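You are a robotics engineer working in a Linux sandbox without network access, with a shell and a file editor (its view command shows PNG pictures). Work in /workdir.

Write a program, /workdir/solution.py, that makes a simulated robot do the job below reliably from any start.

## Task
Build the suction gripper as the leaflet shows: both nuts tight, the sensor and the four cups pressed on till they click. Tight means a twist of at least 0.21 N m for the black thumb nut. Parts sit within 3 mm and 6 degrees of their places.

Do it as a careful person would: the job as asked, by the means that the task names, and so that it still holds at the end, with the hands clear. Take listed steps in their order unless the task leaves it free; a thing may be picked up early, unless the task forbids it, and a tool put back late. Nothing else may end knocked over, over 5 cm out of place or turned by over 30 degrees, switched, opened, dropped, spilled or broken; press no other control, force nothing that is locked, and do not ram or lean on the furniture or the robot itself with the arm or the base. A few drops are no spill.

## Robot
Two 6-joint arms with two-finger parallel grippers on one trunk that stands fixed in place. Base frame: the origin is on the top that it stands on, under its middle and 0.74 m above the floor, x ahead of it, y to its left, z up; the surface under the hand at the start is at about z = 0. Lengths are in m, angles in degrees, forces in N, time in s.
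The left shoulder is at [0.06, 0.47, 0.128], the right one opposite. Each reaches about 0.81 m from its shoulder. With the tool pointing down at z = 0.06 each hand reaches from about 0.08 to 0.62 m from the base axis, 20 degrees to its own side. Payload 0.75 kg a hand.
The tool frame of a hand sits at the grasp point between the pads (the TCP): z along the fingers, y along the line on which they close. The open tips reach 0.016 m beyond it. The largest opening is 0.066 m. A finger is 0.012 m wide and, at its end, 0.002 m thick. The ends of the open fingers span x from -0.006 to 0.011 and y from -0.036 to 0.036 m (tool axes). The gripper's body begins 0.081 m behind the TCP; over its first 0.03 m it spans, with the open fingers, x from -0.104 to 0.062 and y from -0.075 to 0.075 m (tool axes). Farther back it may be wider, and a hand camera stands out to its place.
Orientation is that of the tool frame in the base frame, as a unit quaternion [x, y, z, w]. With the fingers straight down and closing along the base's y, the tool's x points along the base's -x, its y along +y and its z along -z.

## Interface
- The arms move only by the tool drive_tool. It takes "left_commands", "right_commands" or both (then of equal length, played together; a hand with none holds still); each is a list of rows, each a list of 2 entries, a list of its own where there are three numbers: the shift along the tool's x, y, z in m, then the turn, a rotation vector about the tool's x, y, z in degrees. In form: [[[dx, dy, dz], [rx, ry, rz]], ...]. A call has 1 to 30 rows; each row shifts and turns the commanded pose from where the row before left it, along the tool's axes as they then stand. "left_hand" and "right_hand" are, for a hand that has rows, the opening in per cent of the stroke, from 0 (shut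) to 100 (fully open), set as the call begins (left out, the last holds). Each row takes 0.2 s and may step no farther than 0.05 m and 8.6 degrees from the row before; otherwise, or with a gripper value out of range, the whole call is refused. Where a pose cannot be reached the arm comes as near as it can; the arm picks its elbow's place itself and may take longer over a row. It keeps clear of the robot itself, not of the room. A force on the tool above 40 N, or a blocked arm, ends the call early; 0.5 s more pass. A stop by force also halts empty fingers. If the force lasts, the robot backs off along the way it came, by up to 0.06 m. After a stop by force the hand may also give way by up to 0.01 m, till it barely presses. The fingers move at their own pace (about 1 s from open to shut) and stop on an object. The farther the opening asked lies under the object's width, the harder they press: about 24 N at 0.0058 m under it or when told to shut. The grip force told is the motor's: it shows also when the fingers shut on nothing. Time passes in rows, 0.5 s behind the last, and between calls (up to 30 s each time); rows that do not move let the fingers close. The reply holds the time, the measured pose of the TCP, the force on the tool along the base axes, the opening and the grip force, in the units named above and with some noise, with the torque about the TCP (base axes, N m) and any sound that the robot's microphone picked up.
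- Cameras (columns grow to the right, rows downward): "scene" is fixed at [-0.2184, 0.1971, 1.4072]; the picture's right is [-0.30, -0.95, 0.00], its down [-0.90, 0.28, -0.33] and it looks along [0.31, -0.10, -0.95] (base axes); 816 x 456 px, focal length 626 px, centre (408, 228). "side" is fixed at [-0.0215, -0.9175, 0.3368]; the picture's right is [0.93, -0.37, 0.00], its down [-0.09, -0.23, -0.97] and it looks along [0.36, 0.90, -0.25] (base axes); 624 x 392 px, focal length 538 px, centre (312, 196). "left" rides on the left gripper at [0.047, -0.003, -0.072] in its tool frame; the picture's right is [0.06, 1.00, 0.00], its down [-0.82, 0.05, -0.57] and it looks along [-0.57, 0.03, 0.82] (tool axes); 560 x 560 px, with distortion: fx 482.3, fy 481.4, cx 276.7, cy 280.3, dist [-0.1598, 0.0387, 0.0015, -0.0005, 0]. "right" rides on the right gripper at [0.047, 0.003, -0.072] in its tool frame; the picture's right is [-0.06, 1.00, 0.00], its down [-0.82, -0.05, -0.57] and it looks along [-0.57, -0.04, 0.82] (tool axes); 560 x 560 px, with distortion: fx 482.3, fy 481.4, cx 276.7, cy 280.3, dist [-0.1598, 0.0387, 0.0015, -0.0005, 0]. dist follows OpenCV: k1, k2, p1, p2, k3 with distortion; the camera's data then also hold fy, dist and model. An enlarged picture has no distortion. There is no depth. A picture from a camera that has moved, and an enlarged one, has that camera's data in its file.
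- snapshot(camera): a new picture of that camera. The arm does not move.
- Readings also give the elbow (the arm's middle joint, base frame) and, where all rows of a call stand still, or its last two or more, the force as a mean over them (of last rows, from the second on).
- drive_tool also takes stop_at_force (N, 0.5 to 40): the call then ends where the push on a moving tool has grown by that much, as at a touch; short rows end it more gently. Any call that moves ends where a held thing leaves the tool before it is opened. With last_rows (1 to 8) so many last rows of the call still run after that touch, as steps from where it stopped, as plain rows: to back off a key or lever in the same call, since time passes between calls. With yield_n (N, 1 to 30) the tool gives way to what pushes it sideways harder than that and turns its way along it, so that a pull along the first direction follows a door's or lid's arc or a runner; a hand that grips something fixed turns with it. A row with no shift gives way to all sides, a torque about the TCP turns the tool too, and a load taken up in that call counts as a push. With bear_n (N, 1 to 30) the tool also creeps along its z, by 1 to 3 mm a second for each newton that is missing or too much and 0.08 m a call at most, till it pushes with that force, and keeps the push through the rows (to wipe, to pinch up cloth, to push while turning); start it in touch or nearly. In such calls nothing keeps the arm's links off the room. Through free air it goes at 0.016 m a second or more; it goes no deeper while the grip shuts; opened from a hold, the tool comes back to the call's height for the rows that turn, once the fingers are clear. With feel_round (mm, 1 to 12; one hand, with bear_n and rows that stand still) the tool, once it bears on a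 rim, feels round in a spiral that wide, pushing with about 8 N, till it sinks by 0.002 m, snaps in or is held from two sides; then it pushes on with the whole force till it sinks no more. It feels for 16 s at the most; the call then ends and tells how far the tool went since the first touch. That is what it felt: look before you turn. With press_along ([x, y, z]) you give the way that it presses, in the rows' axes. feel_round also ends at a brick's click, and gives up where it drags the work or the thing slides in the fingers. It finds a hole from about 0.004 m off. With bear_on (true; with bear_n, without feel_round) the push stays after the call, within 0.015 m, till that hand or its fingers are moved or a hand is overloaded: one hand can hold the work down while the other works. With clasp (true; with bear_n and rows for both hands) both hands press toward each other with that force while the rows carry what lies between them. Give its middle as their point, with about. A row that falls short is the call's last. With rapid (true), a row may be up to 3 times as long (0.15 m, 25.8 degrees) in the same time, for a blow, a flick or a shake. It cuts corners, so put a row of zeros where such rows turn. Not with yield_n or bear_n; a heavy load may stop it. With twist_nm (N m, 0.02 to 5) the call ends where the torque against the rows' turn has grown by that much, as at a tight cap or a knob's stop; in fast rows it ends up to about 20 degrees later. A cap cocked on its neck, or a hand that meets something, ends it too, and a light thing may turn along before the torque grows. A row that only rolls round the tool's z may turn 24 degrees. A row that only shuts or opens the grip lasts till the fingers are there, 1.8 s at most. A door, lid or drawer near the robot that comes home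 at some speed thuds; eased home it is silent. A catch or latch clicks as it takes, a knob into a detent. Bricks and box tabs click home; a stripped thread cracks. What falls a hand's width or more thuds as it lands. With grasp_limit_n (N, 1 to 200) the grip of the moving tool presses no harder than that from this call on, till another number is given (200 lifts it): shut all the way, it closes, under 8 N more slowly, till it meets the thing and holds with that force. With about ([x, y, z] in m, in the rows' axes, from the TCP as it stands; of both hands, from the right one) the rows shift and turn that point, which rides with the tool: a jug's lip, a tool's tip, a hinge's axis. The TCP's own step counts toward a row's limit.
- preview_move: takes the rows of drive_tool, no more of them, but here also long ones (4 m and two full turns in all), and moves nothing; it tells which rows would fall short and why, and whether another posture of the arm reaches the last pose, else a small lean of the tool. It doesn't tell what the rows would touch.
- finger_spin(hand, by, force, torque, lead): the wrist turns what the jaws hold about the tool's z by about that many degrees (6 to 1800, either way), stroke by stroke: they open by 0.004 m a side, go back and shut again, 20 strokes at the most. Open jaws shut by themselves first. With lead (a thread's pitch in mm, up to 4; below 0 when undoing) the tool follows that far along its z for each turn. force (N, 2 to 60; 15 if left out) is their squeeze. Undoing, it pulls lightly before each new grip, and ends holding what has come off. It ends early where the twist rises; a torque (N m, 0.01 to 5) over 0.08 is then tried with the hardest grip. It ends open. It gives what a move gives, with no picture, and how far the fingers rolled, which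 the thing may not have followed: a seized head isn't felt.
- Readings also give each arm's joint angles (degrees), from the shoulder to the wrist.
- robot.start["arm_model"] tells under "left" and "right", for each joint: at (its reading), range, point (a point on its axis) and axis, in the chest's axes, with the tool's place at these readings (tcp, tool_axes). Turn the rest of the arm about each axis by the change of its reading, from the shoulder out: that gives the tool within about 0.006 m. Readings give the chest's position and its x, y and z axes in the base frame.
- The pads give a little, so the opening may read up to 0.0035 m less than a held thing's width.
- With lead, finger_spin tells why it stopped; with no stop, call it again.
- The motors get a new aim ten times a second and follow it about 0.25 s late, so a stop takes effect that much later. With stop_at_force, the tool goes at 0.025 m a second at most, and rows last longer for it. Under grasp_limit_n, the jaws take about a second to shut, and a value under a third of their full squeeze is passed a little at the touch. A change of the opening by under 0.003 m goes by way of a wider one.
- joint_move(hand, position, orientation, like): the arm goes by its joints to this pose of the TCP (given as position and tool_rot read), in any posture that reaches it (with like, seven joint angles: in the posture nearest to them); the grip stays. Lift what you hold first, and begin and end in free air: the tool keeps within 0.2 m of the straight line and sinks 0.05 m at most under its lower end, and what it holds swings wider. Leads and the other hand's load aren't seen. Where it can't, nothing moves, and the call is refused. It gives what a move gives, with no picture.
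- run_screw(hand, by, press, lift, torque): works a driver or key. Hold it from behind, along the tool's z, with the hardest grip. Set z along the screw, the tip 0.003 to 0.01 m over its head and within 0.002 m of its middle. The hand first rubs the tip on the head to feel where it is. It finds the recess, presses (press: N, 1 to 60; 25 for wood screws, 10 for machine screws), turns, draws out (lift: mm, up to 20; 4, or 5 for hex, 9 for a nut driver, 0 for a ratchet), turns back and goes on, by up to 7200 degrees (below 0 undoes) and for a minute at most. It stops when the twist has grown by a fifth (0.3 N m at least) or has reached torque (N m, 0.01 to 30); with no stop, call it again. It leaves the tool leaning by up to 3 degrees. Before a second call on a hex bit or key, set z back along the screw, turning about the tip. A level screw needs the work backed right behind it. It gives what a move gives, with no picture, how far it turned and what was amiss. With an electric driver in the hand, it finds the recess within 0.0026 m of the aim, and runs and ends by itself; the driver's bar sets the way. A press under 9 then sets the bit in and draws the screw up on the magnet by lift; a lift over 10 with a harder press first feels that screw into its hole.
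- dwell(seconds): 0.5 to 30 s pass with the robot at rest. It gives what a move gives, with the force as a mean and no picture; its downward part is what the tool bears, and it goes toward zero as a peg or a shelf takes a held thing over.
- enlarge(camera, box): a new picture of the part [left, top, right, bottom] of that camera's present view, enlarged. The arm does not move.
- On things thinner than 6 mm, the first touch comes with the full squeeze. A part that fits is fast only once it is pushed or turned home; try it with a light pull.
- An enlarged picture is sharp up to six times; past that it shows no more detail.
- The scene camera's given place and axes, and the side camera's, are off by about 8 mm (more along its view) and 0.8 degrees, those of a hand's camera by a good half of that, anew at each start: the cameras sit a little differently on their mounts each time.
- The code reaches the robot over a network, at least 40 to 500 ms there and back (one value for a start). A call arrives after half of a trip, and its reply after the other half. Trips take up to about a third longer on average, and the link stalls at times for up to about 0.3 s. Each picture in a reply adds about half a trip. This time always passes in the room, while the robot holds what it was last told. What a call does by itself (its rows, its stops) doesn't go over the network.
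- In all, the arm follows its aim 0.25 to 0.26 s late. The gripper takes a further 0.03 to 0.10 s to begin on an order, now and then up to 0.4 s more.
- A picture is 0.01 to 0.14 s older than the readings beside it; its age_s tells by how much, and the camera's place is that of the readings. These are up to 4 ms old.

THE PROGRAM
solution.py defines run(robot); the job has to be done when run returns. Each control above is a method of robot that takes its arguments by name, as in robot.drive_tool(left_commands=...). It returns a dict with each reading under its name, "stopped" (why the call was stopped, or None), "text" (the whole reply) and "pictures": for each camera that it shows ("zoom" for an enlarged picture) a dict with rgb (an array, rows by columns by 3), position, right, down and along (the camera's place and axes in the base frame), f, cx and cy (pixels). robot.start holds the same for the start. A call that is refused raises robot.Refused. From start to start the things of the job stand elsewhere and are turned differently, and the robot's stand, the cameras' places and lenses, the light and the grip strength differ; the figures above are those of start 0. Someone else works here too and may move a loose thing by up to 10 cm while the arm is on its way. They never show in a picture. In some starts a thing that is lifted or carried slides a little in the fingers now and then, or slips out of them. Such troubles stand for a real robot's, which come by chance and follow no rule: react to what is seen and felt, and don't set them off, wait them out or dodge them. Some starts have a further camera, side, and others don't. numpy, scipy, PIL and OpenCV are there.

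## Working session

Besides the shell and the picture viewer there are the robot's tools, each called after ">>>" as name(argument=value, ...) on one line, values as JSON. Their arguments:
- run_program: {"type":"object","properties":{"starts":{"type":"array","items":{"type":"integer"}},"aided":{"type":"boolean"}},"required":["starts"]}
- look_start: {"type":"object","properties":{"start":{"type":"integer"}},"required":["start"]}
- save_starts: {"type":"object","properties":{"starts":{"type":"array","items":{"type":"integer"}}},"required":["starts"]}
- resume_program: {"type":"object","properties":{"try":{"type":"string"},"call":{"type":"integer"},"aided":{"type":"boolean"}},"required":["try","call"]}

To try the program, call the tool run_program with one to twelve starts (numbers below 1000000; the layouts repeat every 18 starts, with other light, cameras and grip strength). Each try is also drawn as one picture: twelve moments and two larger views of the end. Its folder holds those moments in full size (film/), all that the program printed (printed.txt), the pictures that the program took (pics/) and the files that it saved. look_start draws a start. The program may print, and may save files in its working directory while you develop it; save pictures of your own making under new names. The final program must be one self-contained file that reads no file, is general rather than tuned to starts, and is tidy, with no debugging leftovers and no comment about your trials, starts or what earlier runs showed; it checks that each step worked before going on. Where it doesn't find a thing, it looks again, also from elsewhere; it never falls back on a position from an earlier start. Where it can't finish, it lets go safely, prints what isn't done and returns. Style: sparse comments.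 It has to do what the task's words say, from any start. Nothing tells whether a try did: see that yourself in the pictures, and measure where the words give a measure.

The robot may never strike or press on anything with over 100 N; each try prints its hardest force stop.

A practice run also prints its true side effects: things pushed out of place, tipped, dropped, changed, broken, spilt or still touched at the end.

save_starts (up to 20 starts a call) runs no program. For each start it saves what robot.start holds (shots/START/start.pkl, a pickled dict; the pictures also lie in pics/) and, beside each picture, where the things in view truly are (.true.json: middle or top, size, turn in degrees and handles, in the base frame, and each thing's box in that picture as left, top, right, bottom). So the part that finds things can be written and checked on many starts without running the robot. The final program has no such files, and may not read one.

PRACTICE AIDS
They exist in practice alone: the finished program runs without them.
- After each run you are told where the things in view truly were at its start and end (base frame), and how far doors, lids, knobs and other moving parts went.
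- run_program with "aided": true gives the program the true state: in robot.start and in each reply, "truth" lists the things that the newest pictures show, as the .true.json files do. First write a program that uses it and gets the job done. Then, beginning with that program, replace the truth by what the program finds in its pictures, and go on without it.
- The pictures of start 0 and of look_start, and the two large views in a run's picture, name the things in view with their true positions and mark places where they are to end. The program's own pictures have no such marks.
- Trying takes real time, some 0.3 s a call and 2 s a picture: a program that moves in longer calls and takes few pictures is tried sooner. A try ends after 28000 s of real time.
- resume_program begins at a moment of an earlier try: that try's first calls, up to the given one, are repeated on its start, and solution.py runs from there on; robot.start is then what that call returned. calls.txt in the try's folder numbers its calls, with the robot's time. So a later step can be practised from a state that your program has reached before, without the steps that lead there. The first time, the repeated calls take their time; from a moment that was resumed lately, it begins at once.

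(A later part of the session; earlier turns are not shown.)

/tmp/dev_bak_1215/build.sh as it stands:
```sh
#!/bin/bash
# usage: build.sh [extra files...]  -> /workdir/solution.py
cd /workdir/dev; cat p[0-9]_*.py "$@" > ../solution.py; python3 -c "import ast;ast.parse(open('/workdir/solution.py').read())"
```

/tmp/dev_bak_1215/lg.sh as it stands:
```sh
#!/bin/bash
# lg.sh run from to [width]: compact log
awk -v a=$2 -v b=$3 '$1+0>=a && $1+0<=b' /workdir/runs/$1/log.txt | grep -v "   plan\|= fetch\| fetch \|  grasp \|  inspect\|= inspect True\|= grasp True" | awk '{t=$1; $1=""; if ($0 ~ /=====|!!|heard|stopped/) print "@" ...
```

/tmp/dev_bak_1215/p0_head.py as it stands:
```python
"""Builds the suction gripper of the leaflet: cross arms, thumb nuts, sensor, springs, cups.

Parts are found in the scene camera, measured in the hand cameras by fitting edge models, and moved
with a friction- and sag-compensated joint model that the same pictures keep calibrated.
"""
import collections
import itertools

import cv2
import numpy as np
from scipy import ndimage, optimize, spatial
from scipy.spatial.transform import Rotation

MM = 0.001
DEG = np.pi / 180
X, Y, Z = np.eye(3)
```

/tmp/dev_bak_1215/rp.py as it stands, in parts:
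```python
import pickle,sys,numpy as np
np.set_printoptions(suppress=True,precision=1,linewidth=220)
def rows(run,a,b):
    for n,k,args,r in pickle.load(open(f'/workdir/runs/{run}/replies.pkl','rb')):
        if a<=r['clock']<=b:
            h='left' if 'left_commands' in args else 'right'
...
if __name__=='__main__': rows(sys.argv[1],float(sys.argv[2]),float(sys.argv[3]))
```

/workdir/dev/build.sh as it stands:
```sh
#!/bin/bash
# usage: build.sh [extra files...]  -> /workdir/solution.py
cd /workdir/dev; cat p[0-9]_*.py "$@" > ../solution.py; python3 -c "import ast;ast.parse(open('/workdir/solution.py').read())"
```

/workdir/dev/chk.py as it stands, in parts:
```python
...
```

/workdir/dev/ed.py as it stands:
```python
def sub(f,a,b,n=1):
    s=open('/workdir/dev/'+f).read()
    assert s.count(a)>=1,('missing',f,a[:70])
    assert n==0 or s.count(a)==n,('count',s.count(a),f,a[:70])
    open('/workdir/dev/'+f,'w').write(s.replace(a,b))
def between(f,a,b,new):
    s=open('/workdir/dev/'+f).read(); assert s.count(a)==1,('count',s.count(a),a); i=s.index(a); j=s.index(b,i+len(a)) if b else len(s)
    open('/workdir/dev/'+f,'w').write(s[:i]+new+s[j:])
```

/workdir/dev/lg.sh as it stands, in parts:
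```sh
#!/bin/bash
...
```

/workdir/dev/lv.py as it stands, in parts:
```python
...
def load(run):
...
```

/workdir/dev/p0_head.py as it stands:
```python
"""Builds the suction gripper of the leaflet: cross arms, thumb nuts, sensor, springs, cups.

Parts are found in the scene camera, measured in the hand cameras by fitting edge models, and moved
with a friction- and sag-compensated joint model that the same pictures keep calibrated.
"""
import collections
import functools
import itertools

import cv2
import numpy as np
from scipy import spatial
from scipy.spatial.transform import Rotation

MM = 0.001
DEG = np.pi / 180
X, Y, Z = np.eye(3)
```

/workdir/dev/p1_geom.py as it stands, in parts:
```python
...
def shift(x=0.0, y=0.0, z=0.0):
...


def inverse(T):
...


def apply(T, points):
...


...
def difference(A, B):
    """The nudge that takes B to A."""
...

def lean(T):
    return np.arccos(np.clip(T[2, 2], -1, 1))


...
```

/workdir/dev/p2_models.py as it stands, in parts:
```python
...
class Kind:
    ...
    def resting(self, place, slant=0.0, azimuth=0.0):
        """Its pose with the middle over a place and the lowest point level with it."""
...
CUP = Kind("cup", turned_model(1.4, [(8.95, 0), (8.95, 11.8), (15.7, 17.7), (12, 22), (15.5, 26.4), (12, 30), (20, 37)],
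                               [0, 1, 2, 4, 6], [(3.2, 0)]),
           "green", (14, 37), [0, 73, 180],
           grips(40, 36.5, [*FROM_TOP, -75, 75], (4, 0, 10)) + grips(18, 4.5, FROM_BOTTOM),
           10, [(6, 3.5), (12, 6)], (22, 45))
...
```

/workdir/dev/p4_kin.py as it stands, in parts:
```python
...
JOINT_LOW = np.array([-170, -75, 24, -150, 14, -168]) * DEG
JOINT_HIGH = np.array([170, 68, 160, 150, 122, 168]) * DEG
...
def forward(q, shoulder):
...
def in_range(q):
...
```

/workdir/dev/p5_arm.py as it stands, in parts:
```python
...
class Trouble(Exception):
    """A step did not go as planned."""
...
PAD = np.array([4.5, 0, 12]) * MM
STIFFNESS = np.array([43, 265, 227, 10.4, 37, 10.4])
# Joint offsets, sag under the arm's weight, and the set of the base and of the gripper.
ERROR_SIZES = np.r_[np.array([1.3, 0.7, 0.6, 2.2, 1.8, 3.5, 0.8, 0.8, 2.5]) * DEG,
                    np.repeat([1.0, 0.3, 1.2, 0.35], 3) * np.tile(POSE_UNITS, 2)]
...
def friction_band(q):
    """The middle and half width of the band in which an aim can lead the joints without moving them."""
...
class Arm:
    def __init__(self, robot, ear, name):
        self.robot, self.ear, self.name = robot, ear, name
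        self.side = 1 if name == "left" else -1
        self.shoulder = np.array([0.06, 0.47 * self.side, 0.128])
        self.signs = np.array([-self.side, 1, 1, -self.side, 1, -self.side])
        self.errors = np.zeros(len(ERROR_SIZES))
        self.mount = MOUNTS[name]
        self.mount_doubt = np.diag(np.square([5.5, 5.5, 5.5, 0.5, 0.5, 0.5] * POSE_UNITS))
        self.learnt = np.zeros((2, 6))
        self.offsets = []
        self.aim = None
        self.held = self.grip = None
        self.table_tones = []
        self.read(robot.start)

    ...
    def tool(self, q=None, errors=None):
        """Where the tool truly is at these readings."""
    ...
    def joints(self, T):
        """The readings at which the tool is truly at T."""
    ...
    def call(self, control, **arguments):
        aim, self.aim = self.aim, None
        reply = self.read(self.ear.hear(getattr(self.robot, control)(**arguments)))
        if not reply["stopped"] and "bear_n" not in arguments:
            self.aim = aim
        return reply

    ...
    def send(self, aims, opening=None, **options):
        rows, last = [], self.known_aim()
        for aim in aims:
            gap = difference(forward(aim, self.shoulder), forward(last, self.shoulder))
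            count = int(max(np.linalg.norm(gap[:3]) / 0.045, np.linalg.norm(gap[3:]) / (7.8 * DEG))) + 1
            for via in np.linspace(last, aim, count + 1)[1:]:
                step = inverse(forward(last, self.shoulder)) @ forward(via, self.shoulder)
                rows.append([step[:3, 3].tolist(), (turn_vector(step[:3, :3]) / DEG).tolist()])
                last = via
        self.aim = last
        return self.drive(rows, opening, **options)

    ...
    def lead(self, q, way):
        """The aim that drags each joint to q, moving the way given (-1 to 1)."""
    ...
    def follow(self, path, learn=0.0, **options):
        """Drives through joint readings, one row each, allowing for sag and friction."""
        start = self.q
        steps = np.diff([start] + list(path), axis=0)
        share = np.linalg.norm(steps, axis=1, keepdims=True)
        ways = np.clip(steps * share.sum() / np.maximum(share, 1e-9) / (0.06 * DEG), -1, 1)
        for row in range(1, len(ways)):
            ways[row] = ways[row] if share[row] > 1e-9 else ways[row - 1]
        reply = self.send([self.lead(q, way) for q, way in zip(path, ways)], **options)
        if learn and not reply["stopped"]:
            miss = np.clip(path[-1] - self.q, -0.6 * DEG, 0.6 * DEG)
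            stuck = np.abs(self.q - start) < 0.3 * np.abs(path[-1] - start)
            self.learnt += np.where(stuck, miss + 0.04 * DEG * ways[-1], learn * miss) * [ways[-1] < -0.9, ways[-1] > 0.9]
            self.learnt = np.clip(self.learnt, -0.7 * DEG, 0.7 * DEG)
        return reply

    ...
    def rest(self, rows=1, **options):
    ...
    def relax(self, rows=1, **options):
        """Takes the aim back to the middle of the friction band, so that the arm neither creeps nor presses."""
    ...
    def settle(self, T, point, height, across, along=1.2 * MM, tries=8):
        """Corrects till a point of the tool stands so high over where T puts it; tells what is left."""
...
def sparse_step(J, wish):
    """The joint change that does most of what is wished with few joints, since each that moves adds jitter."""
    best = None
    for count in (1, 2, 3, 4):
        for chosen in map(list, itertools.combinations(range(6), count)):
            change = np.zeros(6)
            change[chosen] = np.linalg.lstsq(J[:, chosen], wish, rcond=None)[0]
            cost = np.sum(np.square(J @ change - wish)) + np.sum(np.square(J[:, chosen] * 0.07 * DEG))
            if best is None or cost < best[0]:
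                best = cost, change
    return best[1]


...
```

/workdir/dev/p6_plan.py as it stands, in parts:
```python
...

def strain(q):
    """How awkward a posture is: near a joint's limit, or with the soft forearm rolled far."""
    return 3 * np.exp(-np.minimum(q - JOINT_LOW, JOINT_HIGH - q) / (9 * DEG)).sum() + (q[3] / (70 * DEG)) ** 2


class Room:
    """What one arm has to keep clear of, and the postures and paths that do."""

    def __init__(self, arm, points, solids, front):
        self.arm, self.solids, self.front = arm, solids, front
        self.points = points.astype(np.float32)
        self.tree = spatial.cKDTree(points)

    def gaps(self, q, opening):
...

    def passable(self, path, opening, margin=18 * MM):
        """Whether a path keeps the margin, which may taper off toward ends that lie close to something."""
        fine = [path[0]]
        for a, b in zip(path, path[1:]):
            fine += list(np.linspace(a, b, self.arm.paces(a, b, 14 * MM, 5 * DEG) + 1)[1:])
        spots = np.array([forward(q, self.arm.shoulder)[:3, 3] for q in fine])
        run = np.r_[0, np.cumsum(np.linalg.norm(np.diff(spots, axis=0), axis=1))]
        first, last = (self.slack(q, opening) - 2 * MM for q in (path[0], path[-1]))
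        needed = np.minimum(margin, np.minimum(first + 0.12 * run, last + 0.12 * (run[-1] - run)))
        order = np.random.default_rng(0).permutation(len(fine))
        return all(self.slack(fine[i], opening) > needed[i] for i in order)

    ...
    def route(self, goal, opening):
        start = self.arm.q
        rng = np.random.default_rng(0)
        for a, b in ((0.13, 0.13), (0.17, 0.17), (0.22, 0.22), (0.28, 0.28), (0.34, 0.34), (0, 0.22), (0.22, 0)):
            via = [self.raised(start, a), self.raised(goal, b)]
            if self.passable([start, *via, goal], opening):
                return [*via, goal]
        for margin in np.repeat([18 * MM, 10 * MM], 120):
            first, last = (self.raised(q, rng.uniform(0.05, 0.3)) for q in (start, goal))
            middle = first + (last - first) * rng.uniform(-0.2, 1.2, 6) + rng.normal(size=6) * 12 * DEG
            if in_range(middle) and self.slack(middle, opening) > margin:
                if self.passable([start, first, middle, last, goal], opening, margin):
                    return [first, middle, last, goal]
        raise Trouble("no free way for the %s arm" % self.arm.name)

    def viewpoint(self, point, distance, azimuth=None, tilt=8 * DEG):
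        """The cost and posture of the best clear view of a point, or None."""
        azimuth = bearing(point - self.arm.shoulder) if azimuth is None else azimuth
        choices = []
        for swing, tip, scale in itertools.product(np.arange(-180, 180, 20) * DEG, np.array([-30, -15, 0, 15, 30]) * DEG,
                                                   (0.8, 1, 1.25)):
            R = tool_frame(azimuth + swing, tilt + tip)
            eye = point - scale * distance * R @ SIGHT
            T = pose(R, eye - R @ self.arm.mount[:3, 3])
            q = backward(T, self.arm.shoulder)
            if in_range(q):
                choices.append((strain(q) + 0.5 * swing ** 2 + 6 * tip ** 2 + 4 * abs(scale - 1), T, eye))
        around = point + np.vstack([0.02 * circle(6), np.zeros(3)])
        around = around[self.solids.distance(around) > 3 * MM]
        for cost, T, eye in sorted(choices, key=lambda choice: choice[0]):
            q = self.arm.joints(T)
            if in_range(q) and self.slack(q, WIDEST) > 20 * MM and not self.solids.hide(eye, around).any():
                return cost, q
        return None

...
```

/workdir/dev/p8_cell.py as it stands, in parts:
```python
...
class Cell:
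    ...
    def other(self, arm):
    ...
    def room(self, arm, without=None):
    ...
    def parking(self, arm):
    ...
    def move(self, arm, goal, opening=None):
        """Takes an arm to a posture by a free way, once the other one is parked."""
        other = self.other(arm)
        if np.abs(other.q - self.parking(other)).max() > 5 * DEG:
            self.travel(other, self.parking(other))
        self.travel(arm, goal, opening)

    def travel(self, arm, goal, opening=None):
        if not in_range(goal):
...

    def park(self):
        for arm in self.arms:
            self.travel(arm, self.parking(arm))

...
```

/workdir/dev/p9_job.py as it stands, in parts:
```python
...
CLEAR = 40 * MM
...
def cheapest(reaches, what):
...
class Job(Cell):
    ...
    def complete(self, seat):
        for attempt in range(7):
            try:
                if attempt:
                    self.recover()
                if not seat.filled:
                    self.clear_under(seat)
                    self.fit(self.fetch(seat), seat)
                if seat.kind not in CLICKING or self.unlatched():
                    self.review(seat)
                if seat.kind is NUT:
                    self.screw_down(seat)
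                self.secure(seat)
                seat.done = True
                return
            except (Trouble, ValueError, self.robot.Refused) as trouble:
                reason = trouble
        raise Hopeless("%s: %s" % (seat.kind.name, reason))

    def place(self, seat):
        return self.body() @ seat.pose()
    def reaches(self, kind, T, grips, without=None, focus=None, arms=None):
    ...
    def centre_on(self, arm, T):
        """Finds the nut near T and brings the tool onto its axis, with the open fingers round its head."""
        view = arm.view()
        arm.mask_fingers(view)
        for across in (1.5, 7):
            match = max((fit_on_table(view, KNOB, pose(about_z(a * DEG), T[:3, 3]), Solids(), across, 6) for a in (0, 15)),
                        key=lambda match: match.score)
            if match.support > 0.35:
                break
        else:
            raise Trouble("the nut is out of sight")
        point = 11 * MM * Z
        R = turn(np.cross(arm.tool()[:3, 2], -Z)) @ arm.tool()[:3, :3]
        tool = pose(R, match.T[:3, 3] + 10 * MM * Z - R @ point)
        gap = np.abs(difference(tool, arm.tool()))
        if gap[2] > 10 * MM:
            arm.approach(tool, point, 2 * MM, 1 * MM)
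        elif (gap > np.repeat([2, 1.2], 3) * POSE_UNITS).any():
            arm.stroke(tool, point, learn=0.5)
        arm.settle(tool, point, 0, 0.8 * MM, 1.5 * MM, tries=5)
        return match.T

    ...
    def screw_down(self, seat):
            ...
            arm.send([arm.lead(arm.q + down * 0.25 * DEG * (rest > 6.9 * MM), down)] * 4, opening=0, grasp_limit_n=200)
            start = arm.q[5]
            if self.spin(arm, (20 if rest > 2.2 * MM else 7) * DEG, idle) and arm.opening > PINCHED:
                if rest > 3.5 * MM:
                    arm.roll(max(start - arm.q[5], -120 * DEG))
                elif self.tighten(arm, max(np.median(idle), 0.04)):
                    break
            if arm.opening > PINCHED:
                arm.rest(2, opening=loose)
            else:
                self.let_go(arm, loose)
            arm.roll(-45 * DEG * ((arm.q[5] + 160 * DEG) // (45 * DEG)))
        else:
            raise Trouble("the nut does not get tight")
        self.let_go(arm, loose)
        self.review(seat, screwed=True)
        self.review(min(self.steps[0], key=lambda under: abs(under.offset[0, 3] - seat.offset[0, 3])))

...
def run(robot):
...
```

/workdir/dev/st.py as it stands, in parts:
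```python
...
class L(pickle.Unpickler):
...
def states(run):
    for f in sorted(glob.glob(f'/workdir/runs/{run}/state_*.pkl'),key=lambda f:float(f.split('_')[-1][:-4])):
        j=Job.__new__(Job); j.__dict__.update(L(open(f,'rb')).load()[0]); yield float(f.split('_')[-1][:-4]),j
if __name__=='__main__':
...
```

```bash
cd /workdir/dev; cp -r /workdir/dev /workdir/dev_bak_026 2>/dev/null; python3 - <<'E'
from ed import *
sub('p5_arm.py','''        if not reply["stopped"] and "bear_n" not in arguments:
''','''        if not (reply["stopped"] or "bear_n" in arguments or "out of reach" in reply["text"]):
''')
sub('p5_arm.py','''        self.offsets = []
        self.aim = None
''','''        self.offsets, self.shunned = [], []
        self.aim = self.goal = None
''')
between('p5_arm.py','''        for aim in aims:
            gap''','''        self.aim = last''','''        for aim in aims:
            for count in range(1, 60):
                poses = [forward(via, self.shoulder) for via in np.linspace(last, aim, count + 1)]
                moves = np.array([difference(inverse(a) @ b, np.eye(4)) for a, b in zip(poses, poses[1:])]).reshape(-1, 2, 3)
                if (np.linalg.norm(moves, axis=2) < (0.045, 7.8 * DEG)).all():
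                    break
            rows += (moves / [[1], [DEG]]).tolist()
            last = aim
''')
sub('p5_arm.py','''        start = self.q
        steps = np.diff([start] + list(path), axis=0)
''','''        start = self.q
        middle, half = friction_band(start)
        if self.aim is not None and (np.abs(self.aim - start - middle) > half + 1.2 * DEG).any():
            self.aim = None
        steps = np.diff([start] + list(path), axis=0)
''')
sub('p5_arm.py','''np.sum(np.square(J[:, chosen] * 0.07 * DEG))''','''np.sum(np.square((J * JITTER)[:, chosen]))''')
sub('p5_arm.py','''STIFFNESS = np.array([43, 265, 227, 10.4, 37, 10.4])
''','''STIFFNESS = np.array([43, 265, 227, 10.4, 37, 10.4])
JITTER = np.array([0.07, 0.07, 0.15, 0.07, 0.07, 0.07]) * DEG
''')
between('p6_plan.py','def strain(q):','class Room:','''def strain(arm, q):
    """How awkward a posture is: near a joint's limit or the arm's foot, rolled far, or like one that has failed."""
    limits = np.exp(-np.minimum(q - JOINT_LOW, JOINT_HIGH - q) / (9 * DEG)).sum()
    x, y, z = apply(forward(q, arm.shoulder * Z), -40 * MM * Z)
    foot = np.exp((0.18 - np.linalg.norm([x, y, max(z - 0.03, 0)])) / 0.015)
    failed = sum(np.exp(-np.sum(np.square((q - other) / (28 * DEG)))) for other in arm.shunned)
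    return 3 * limits + (q[3] / (70 * DEG)) ** 2 + 2 * foot + 1.5 * failed


''')
sub('p6_plan.py','strain(q) +','strain(self.arm, q) +',2)
sub('p6_plan.py','def passable(self, path, opening, margin=18 * MM):','def passable(self, path, opening, margin=18 * MM, taper=0.12):')
sub('p6_plan.py','np.minimum(first + 0.12 * run, last + 0.12 * (run[-1] - run))','np.minimum(first + taper * run, last + taper * (run[-1] - run))')
sub('p6_plan.py','''        for margin in np.repeat([18 * MM, 10 * MM], 120):
''','''        for margin, taper in np.repeat([(18 * MM, 0.12), (10 * MM, 0.12), (10 * MM, 0.02)], 120, axis=0):
''')
sub('p6_plan.py','opening, margin):\n                    return [first','opening, margin, taper):\n                    return [first')
between('p8_cell.py','''        self.travel(arm, goal, opening)

    def travel''','''    def park(self):''','''        arm.goal, other.goal = goal, None
        self.travel(arm, goal, opening)

    def travel(self, arm, goal, opening=None):
        if not in_range(goal):
            raise Trouble("out of reach")
        self.other(arm).aim = None
        for _ in range(2):
            reply = arm.travel(self.room(arm).route(goal, max(arm.opening, opening or 0)), opening=opening)
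            if np.linalg.norm(arm.tool()[:3, 3] - arm.tool(goal)[:3, 3]) < 15 * MM:
                return
            if reply["stopped"]:
                break
            arm.aim = None
        raise Trouble("the %s arm did not arrive" % arm.name)

''')
sub('p9_job.py','''                reason = trouble
''','''                reason = trouble
                for arm in self.arms:
                    arm.shunned += [] if arm.goal is None else [arm.goal]
''')
sub('p2_models.py','(4, 0, 10))','(4, 0, 8))')
E
grep -n "strain\|wrap\|\bX\b" p*.py; cat offline.py; sed -n 1,60p p3_vision.py
```

```text
p0_head.py:17:X, Y, Z = np.eye(3)
p1_geom.py:72:def wrap(angle, period=2 * np.pi):
p6_plan.py:19:def strain(arm, q):
p6_plan.py:116:                choices.append((strain(self.arm, q) + 0.5 * swing ** 2 + 6 * tip ** 2 + 4 * abs(scale - 1), T, eye))
p6_plan.py:137:                    choices.append((strain(self.arm, q) + 10 * tool[2, 1] ** 2 + 1.5 * away, spin, tool))
from lib import *
TR=pickle.load(open('/workdir/dev/truth18.pkl','rb'))
KN={'blue cross arm':CROSS_ARM,'stem spring':SPRING,'black thumb nut':NUT,'green suction cup':CUP,'sheet sensor':SENSOR}
class Fake:
    def __init__(s,n): s.start=pickle.load(open(f'/workdir/shots/{n}/start.pkl','rb'))
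def part_from(t):
    k=KN[t['name']]; T=k.resting(np.array([*t['centre'][:2],max(t['foot_top_z'][0],0)]),t['tilt']*DEG,(t['yaw']+(90 if k in (CROSS_ARM,SPRING) else 0))*DEG); return Part(k,T)
BOARDS=(SPRING_BOARD,CUP_BOARD)


# ---------------------------------------------------------------- pictures

def grown(mask, radius):
    return cv2.dilate(mask.astype(np.uint8), cv2.getStructuringElement(cv2.MORPH_ELLIPSE, (2 * radius + 1,) * 2)) > 0


def doubled(normals):
    nx, ny = normals.T
    return np.c_[nx * nx - ny * ny, 2 * nx * ny]


class View:
    """One picture, with the means to match model edges in it."""

    def __init__(self, picture):
        self.rgb = picture["rgb"]
        self.size = np.array(self.rgb.shape[1::-1])
        self.K = np.array([[picture["f"], 0, picture["cx"] - 0.5],
                           [0, picture.get("fy", picture["f"]), picture["cy"] - 0.5], [0, 0, 1]])
        if "dist" in picture:
            maps = cv2.initUndistortRectifyMap(self.K, np.array(picture["dist"], float), None, self.K,
                                               self.rgb.shape[1::-1], cv2.CV_32FC1)
            self.rgb = cv2.remap(self.rgb, *maps, cv2.INTER_CUBIC, borderMode=cv2.BORDER_REPLICATE)
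        u, _, v = np.linalg.svd(np.c_[picture["right"], picture["down"], picture["along"]])
        self.camera = pose(u @ v, picture["position"])
        self.free = np.ones(self.rgb.shape[:2], bool)

    @functools.lru_cache(maxsize=1)
    def gradients(self):
        lab = cv2.GaussianBlur(cv2.cvtColor(self.rgb.astype(np.float32) / 255, cv2.COLOR_RGB2Lab), (0, 0), 0.8)
        return cv2.Sobel(lab, cv2.CV_32F, 1, 0, scale=1 / 8), cv2.Sobel(lab, cv2.CV_32F, 0, 1, scale=1 / 8)

    def project(self, points):
        """Pixels of points given in the camera's frame."""
        return points[:, :2] / np.maximum(points[:, 2:], MM) * self.K.diagonal()[:2] + self.K[:2, 2]

    def pixels(self, points):
        return self.project(apply(inverse(self.camera), np.atleast_2d(points)))

    def on_level(self, pixels, height):
        pixels = np.atleast_2d(pixels)
        rays = np.c_[pixels, np.ones(len(pixels))] @ (self.camera[:3, :3] @ np.linalg.inv(self.K)).T
        return self.camera[:3, 3] + rays * (height - self.camera[2, 3]) / np.minimum(rays[:, 2:], -0.05)

    def shadow(self, points):
        """The pixels that the hull of points in the camera's frame covers."""
        mask = np.zeros(self.free.shape, np.uint8)
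        points = points[points[:, 2] > 0.005]
        if len(points):
            hull = cv2.convexHull(self.project(points).round().astype(np.int32))
            cv2.fillConvexPoly(mask, hull, 1)
        return mask > 0

    def ignore(self, mask, margin=3):
        self.free &= ~grown(mask, margin)
        self.field.cache_clear()

    def shows(self, pixels, margin=3):
```

```bash
cd /workdir/dev; python3 - <<'E'
from ed import *
sub('p0_head.py','X, Y, Z = np.eye(3)','Y, Z = np.eye(3)[1:]')
between('p1_geom.py','def wrap(','def lean(','')
E
cat lib.py; cat >> lib.py <<'E'
X=np.eye(3)[0]
def wrap(angle, period=2 * np.pi): return (angle + period / 2) % period - period / 2
E
python3 - <<'E'
import pickle,numpy as np,glob
np.set_printoptions(suppress=True,precision=0,linewidth=200)
for run in ['026_start43','026_start40']:
  last=None
  for v in pickle.load(open(f'/workdir/runs/{run}/views.pkl','rb')):
    for t in v['truth']:
        if 'body' in t['name']:
            x=np.r_[np.array(t['centre'][:2])*1e3,t['yaw']]
            if last is None or np.abs(x-last).max()>1.9: print(run,v['clock'],x); last=x
E
grep ===== /workdir/runs/026_start43/log.txt
```

```text
import os
os.environ['OMP_NUM_THREADS']='1'; os.environ['OPENBLAS_NUM_THREADS']='1'
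import glob,pickle,time,sys,json
for _f in sorted(glob.glob('/workdir/dev/p[0-9]_*.py')): exec(compile(open(_f).read(),_f,'exec'))
cv2.setNumThreads(1)
from util import sheet,crop,plot
np.set_printoptions(suppress=True,linewidth=200,precision=2)
def draw(v,items,scale=1,img=None,col=(255,0,0),blockers=None):
    img=cv2.resize(v.rgb,None,fx=scale,fy=scale,interpolation=cv2.INTER_CUBIC) if img is None else img
    for model,T in items:
        P,t=v.visible(model,T,blockers)
        if len(P):
            for u in (v.project(apply(T,P))+0.5)*scale-0.5: cv2.circle(img,tuple(int(a) for a in (u*16).round()),12 if scale<2 else 16,col,-1,cv2.LINE_AA,4)
    return img
U6=np.repeat([MM,DEG],3)
026_start43 13.5 [307.   1.  80.]
026_start43 608.3 [309.   3.  82.]
026_start43 1048.8 [310.   2.  80.]
026_start43 1099.1 [312. -13.  85.]
026_start43 1127.7 [311. -22.  89.]
026_start40 15.7 [268. -17.  90.]
026_start40 550.4 [267. -16.  88.]
026_start40 1179.9 [268. -16.  90.]
026_start40 1235.2 [267. -17.  92.]
026_start40 1267.8 [267. -19.  93.]
 202.0   ===== seat:cross arm[-70.   0.] call 72
 299.8   ===== seat:cross arm[70.  0.] call 114
 360.5   ===== seat:thumb nut[-70.   0.] call 145
 663.3   ===== seat:thumb nut[70.  0.] call 292
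1188.6   ===== seat:sensor[0. 0.] call 495
1265.4   ===== seat:spring[-70.  68.] call 533
1366.7   ===== seat:spring[-70. -68.] call 580
1465.3   ===== seat:spring[71. 67.] call 622
1558.8   ===== seat:spring[ 70. -69.] call 667
1647.2   ===== seat:cup[ 70. -69.] call 710
1759.9   ===== seat:cup[71. 67.] call 762
1821.9   ===== seat:cup[-70. -68.] call 788
1880.5   ===== seat:cup[-70.  68.] call 815
```

```bash
cd /workdir/dev; ./lg.sh 026_start43 700 1190 9000 | sed "s/\[(\[[^]]*\], [-0-9.]*)\]//g" | cut -c1-5000
```

```text
 = plan (thumb nut@[519. 359. 11.] l180, <left grip 140 cost 0.7 tilt 40 at [522. 371. 15.] l180>, <left grip 140 cost 0.6 tilt 50 at [378. 203. 26.] l90 way 1.0>) 53s; ih M(0.48,203,1,) [1.1 0.2 0.4 -0.1 0.1 -0.1]; held 27.9 [0.6 0.2 -0.5 -0.1 -0. -0.1]; put <left grip 140 cost 0.6 tilt 50 at [378. 203. 26.] l90>; ih M(0.42,203,0,) [-0.1 0. 0.2 0.1 -0. 0.1]; = plan (thumb nut@[375. 200. 15.] l90, <left grip -60 cost 0.3 tilt 30 at [371. 196. 28.] l90>, <left grip -60 cost 0.1 tilt 4 at [152. 175. 27.] l56 way 1.0>) 53s; = plan (thumb nut@[377. 198. 13.] l90, <left grip -60 cost 0.3 tilt 30 at [372. 194. 26.] l90>, <left grip -60 cost 0.1 tilt 4 at [152. 175. 27.] l56 way 1.0>) 48s; ih M(0.43,141,0,) [-0.5 0.1 -0. -0.1 0. -0.1]; held 26.9 [-0.3 0.1 0.6 -0.1 0. -0.1]; put <left grip -60 cost 0.1 tilt 4 at [152. 175. 27.] l56>; ih M(0.49,142,0,) [-0. 0. 0. 0. -0. 0.]; = plan (thumb nut@[150. 175. 13.] l56, <left grip 0 cost 1.9 tilt 56 at [142. 175. 19.] l56>, None) 1s; = plan (thumb nut@[149. 174. 12.] l57, <left grip 0 cost 2.5 tilt 57 at [141. 174. 18.] l57>, None) 1s; ih M(0.50,152,1,) [-1.2 0.2 -0.2 -0.7 0. -0.]; held 26.9 [0.2 0.2 0.4 -0.7 0.5 -0.]; fit left seat:thumb nut[70. 0.]; ih M(0.39,152,0,) [0.2 0. 0. -0.2 0. -0.]; ob M(0.52,416,2); sk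 [1.2 -0.5 12.8] l2.5; se [-0.9 0.6 12.9] l2.0; ih M(0.38,152,0,) [0.1 -0. -0. 0.1 0.2 0.]; ob M(0.49,319,6); sk [0.7 -1. 4.3] l1.8; se [-0.3 0.4 2.9] l1.2; sk [2.3 -2.4 -1.2] l1.3;@965.1 stop 3 : sank; feel_round [1. -0.1 -4.8] l0.6; ih M(0.38,152,1,) [0. 0. -0. -0.2 0.3 0.]; ob M(0.49,282,6); review seat:thumb nut[70. 0.]; ob M(0.57,903,1); measure M(0.59,166,1,) [0.2 -0. 6.6 0. -0.2 0.]; screw_down seat:thumb nut[70. 0.]; nut [323.6 69.9 83.3] off [0.2 -0. 11.1] ; r 90 0.06 28.6; r 90 0.08 28.6; r 90 0.08 28.6; nut [325.1 69.1 82.7] off [-0.3 0.2 11.2] ; r 90 0.04 28.6; r 90 -0.01 28.2; r 90 0.02 28.2; nut [325.9 68.8 81.7] off [0.3 0.6 10.5] ; r 90 0.08 28.2; r 90 0.05 27.9; r 90 0.02 27.9; nut [326.2 68.8 80.6] off [0.4 0.5 8.7] ; r 90 0.02 27.5; r 90 0.05 27.5; r 90 0.02 27.2; nut [326.7 68.3 80.] off [-0. -0.2 9.1] ; r 90 0.05 27.2; r 90 0.07 26.9; r 88 0.02 26.9; nut [326.9 68.1 78.7] off [0.1 0.3 10.] ; r 90 0.02 26.9; r 90 0.04 26.9; r 89 0.05 26.9; nut [327.7 67.7 77.9] off [0. -0.4 8.6] ; r 90 0.03 26.9; r 90 0.07 26.9; r 88 0.04 26.9; nut [323.5 54.5 76.9] off [0.3 -0.6 8.5] ;@1114.2 stop 10 : the torque grew by the amount asked; th (-0.09, 0.01); r 90 -0.09 27.5; tighten left 0.045; r 2 0.11 27.5; r 2 0.07 27.5; r 2 0.12 27.5; r 2 0.11 27.5; r 2 0.11 27.5; r 2 0.05 27.5; r 2 0.12 27.5; r 2 0.1 27.5; r 2 0.1 27.5; r 2 0.06 27.5; = tighten False 0s; nut [317.4 45.4 77.] off [-0.1 -0.1 9.2] ; r 90 0.04 26.9; r 90 0.07 26.9;@1146.6 stop 11 : the torque grew by the amount asked; th (-0.3, 0.01); r 90 -0.3 26.5; tighten left 0.045; r 2 0.13 26.5; r 2 0.32 26.5; r 2 0.37 26.5; r 2 0.43 26.5; = tighten True 0s; review seat:thumb nut[70. 0.]; ob M(0.11,890,9,False); ob M(0.21,564,3,False); ob M(0.11,1165,7,False); ob M(0.54,421,15); measure M(0.58,159,0,) [0.1 -0.3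 -0.7 0.5 0.4 0.]; review seat:cross arm[70. -0.]; ob M(0.57,924,2); measure M(0.63,277,1,) [0.1 -0.6 0.4 0.7 -0. -0.2];
@1188.6 ===== seat:sensor[0. 0.] call 495; = plan (sensor@[258. -152. 46.] l0, <right grip 20 cost 0.1 tilt 20 at [258. -152. 72.] l0>, None) 3s;
```

```bash
cd /workdir/dev; python3 rp.py 026_start43 1062 1135 | cut -c1-165 | grep -v "{'comma': 1} .* 27.5"
```

```text
432 1062.9 l {'comma': 12} [325.6  69.1  95.7] [ 58.   25.6  79.4  -3.9  72.8 133.7] [-0. -1.  1.] 43.9  
434 1065.1 l {'comma': 2} [325.3  69.8  96.8] [ 57.9  25.6  79.2  -3.6  73.3 133.2] [ 1. -2. -4.] 43.9  
435 1066.1 l {'comma': 1} [325.3  69.3  97.3] [ 57.9  25.6  79.1  -3.5  73.3 133.3] [-0.  0. -1.] 43.9  
436 1067.7 l {'comma': 4, 'grasp': 200, 'hand': 0.0} [325.5  68.9  97.5] [ 57.9  25.7  79.   -3.5  73.4 133.2] [-7. 11.  0.] 26.9  
437 1069.5 l {'comma': 5, 'twist': 0.1} [324.9  70.1  97.1] [57.9 25.7 79.  -3.6 73.7 44. ] [-4.  8.  2.] 26.9  
438 1071.4 l {'comma': 5, 'twist': 0.1} [326.5  70.9  96.2] [ 57.7  25.8  79.   -3.6  73.7 -46. ] [-5. 10.  1.] 26.9  
439 1073.3 l {'comma': 5, 'twist': 0.1} [327.2  69.7  95.5] [  57.7   25.9   79.    -3.6   73.2 -135.5] [-0.  2.  4.] 26.9  
440 1074.7 l {'comma': 2, 'hand': 66.7} [326.7  69.1  95.7] [  57.8   25.9   78.9   -3.7   73.2 -135.8] [-2.  6.  0.] 43.9  
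441 1077.9 l {'comma': 12} [326.6  68.5  95. ] [ 57.9  26.   79.   -3.7  73.  133.5] [-2.  3.  0.] 43.9  
443 1079.9 l {'comma': 1} [326.   68.5  99. ] [ 57.9  25.5  79.   -3.6  73.1 133.2] [ 4. -9.  0.] 43.9  
444 1081.1 l {'comma': 1} [326.5  68.2  98.7] [ 57.9  25.5  79.   -3.6  73.  133.1] [-0.  1.  2.] 43.9  
445 1082.1 l {'comma': 1} [325.8  68.3  95.1] [ 57.9  25.6  79.6  -3.4  72.2 133.1] [ 3. -7.  1.] 43.9  
446 1083.8 l {'comma': 4, 'grasp': 200, 'hand': 0.0} [326.   68.3  94.9] [ 57.8  25.6  79.6  -3.4  72.2 133. ] [-7.  9.  2.] 26.9  
447 1087.6 l {'comma': 13, 'twist': 0.1} [325.7  69.6  94.5] [57.8 25.8 79.4 -3.4 72.9 43.3] [-5. 10.  6.] 26.9  
448 1091.0 l {'comma': 13, 'twist': 0.1} [327.8  70.5  93.5] [ 57.6  25.9  79.4  -3.7  72.8 -46.7] [0. 2. 6.] 26.9  
449 1094.5 l {'comma': 13, 'twist': 0.1} [328.7  69.   92.8] [  57.6   26.    79.4   -3.7   72.2 -134.5] [-0.  5.  3.] 26.9  
450 1095.9 l {'comma': 2, 'hand': 66.7} [326.8  67.8  92.3] [  57.9   26.    79.4   -3.8   72.2 -135.1] [-1.  1.  1.] 43.9  
451 1099.1 l {'comma': 12} [332.5  75.4  90.1] [ 57.2  26.1  79.7  -4.4  72.8 132.6] [ 0. 12.  5.] 43.9  
453 1105.3 l {'comma': 12} [328.6  64.4  92.2] [ 58.2  25.9  79.7  -4.5  70.8 133.2] [ 5.  5. -0.] 44.2  
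454 1106.3 l {'comma': 1} [319.3  53.1  95.7] [ 59.8  25.9  79.1  -4.3  70.3 134.7] [-3.  5. -3.] 43.9  
455 1107.3 l {'comma': 1} [321.9  54.1  97.9] [ 59.6  25.9  78.7  -4.6  70.7 134.6] [-0.  0. -1.] 43.9  
456 1108.3 l {'comma': 1} [321.4  54.8  94. ] [ 59.6  25.9  79.5  -4.5  69.9 134.6] [ 5. -7.  2.] 43.9  
457 1109.9 l {'comma': 4, 'grasp': 200, 'hand': 0.0} [318.8  54.5  93.9] [ 59.8  25.9  79.5  -4.5  70.3 134.7] [-6. 11.  3.] 28.2  
458 1114.2 l {'comma': 13, 'twist': 0.1} [324.   50.7  94.1] [59.6 26.3 78.8 -4.6 69.3 79.1] [-1.  3.  2.] 27.5  stopped in row 10 (left hand): the torque grew by th
469 1126.1 l {'comma': 2, 'hand': 66.7} [323.7  49.   93.8] [59.6 26.3 78.8 -4.4 69.  64.6] [ 1. -2.  0.] 43.5  
470 1127.7 l {'comma': 4} [322.7  49.9  93.4] [ 59.6  26.3  78.9  -4.3  69.2 153.4] [ 2. -5.  3.] 43.9  
472 1131.2 r {'hand': 'left', 'posit': [0.3243769217377041, 0.047416534860254156, 0.10687143299985724], 'orien': [0.7204364472320524, -0.6896284384990502, 0.07140811
473 1133.0 l {'comma': 5} [315.1  46.4  94.7] [ 60.4  26.3  78.7  -3.9  69.8 153.6] [-1.  1. -5.] 43.5  
474 1134.6 l {'comma': 4, 'grasp': 200, 'hand': 0.0} [315.3  46.2  95.7] [ 60.4  26.3  78.5  -4.   69.9 153.6] [-6. 10.  7.] 26.9  
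```

```bash
cd /workdir/dev; python3 - <<'E'
from ed import *
sub('p9_job.py','match.T[:3, 3] + 10 * MM * Z - R @ point','match.T[:3, 3] + 11.5 * MM * Z - R @ point')
sub('p9_job.py','''                arm.rest(2, opening=loose)
''','''                arm.send([arm.lead(arm.q, -down)] * 2, opening=loose)
''')
sub('st.py','j.__dict__.update(L(open(f,\'rb\')).load()[0]);','j.__dict__.update(L(open(f,\'rb\')).load()[0]); [a.__dict__.setdefault("shunned",[]) for a in j.arms];')
E
cat > t14.py <<'E'
from st import *
np.set_printoptions(suppress=True,precision=1,linewidth=200)
def sh(x): return x and f"<{x.arm.name} grip {x.grip.angle/DEG:.0f} cost {x.cost:.1f} tilt {180-lean(x.tool)/DEG:.0f} at {(x.tool[:3,3]/MM).round()} q {x.arm.joints(x.tool)/DEG}>"
for run,t0,p,slant in(('026_start40',1975.5,(0.126,-0.037,0),73),('026_start52',1679.9,(0.247,-0.402,0),73)):
  j=[j for t,j in states(run) if abs(t-t0)<1][0]
  part=min([p for p in j.loose if p.kind is CUP],key=lambda q:np.linalg.norm(q.middle()-p))
  seat=[s for s in j.seats if not s.done][0]
  for a in j.arms: a.q=j.parking(a)
  for az in range(0,360,60):
    part.T=CUP.resting(np.array(p),slant*DEG,az*DEG); t=time.time()
    picks=j.reaches(CUP,part.T,CUP.grips,part)
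    if not any(picks): print(run,az,'none'); continue
    r=cheapest(picks,''); 
    try: j.room(r.arm).route(r.arm.joints(shift(*CLEAR*r.way)@r.tool),r.opening); ok='ok'
    except Trouble as e: ok=e
    print(run,az,sum(map(bool,picks)),sh(r),ok,round(time.time()-t))
E
python3 t14.py; python3 chk.py
```

```text
026_start40 0 none
026_start40 60 2 <right grip 125 cost 4.4 tilt 52 at [116. -55.  22.] q [  93.8   14.3  136.  -119.2   30.5  145.2]> ok 0
026_start40 120 4 <left grip -75 cost 2.9 tilt 2 at [120. -26.  28.] q [-83.7  34.7  75.7   0.4  67.7 -21.6]> ok 1
026_start40 180 2 <right grip -75 cost 0.4 tilt 2 at [113. -37.  28.] q [81.5 24.3 95.9  2.8 59.5 79.7]> ok 1
026_start40 240 3 <right grip -20 cost 4.2 tilt 53 at [115. -55.  29.] q [  94.1   13.3  136.5 -119.1   31.3  145.1]> ok 1
026_start40 300 6 <right grip -75 cost 0.1 tilt 2 at [132. -48.  28.] q [ 80.   23.8  96.7  -1.1  60.5 -39.8]> ok 1
026_start52 0 7 <right grip 30 cost 0.2 tilt 43 at [ 273. -402.   24.] q [ 10.5  19.3 118.8   7.7  85.3   6.9]> ok 0
026_start52 60 11 <right grip 40 cost 0.2 tilt 33 at [ 259. -380.   25.] q [ 35.4  10.1 127.4 -13.4  74.3 -17.2]> ok 0
026_start52 120 14 <right grip 30 cost 1.5 tilt 43 at [ 234. -380.   24.] q [ 62.4   3.2 145.1 -39.4  65.3 -29.6]> ok 0
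026_start52 180 3 <right grip -75 cost 1.9 tilt 2 at [ 234. -402.   28.] q [ 20.1 -15.7 149.1   1.2  49.4  19.4]> ok 0
026_start52 240 6 <right grip -75 cost 1.7 tilt 2 at [ 241. -413.   28.] q [ 18.4 -15.5 149.   -1.9  48.9 -40.1]> ok 0
026_start52 300 14 <right grip 30 cost 0.6 tilt 43 at [ 260. -424.   24.] q [-15.5   9.2 136.1  30.8  71.9  24.8]> ok 1
undefined set()
unknown attrs set()
unused {'X', 'wrap', '__init__', 'sums', '__add__'}
```

```bash
cd /workdir/dev; ./build.sh d_log.py; grep -n "sums" p*.py | head -3; cat > t15.py <<'E'
# smoke test of Arm.send/follow with a stub robot
from st import *
j=[j for t,j in states('026_start52')][3]
a=j.arms[1]
class R:
    def drive_tool(s,**k):
        rows=np.array(k['right_commands']); print(rows.shape,np.linalg.norm(rows,axis=2).max(0),type(k['right_commands'][0][0][0])); return s.r
    def joint_move(s,**k): print('jm'); return s.r
a.robot=R(); a.robot.r=dict(pickle.load(open('/workdir/runs/026_start52/replies.pkl','rb'))[300][3],text='')
a.aim=a.q.copy(); j.travel.__func__
a.travel([j.parking(a),a.q+0.4]); a.relax(3); a.send([a.q+0.5]); a.settle(shift(z=0.003)@a.tool(),PAD,0,0.001,tries=1)
E
python3 t15.py
```

```text
p3_vision.py:208:            for point, normal, sums in zip(points, normals, total):
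p3_vision.py:211:                sums += cv2.transform(seen, np.array([[*normal, 0], [0, 0, 1]]))
(26, 2, 3) [0.04 6.39] <class 'float'>
(14, 2, 3) [0.04 6.79] <class 'float'>
(13, 2, 3) [0.03 7.35] <class 'float'>
jm
(1, 2, 3) [0.01 0.69] <class 'float'>
```

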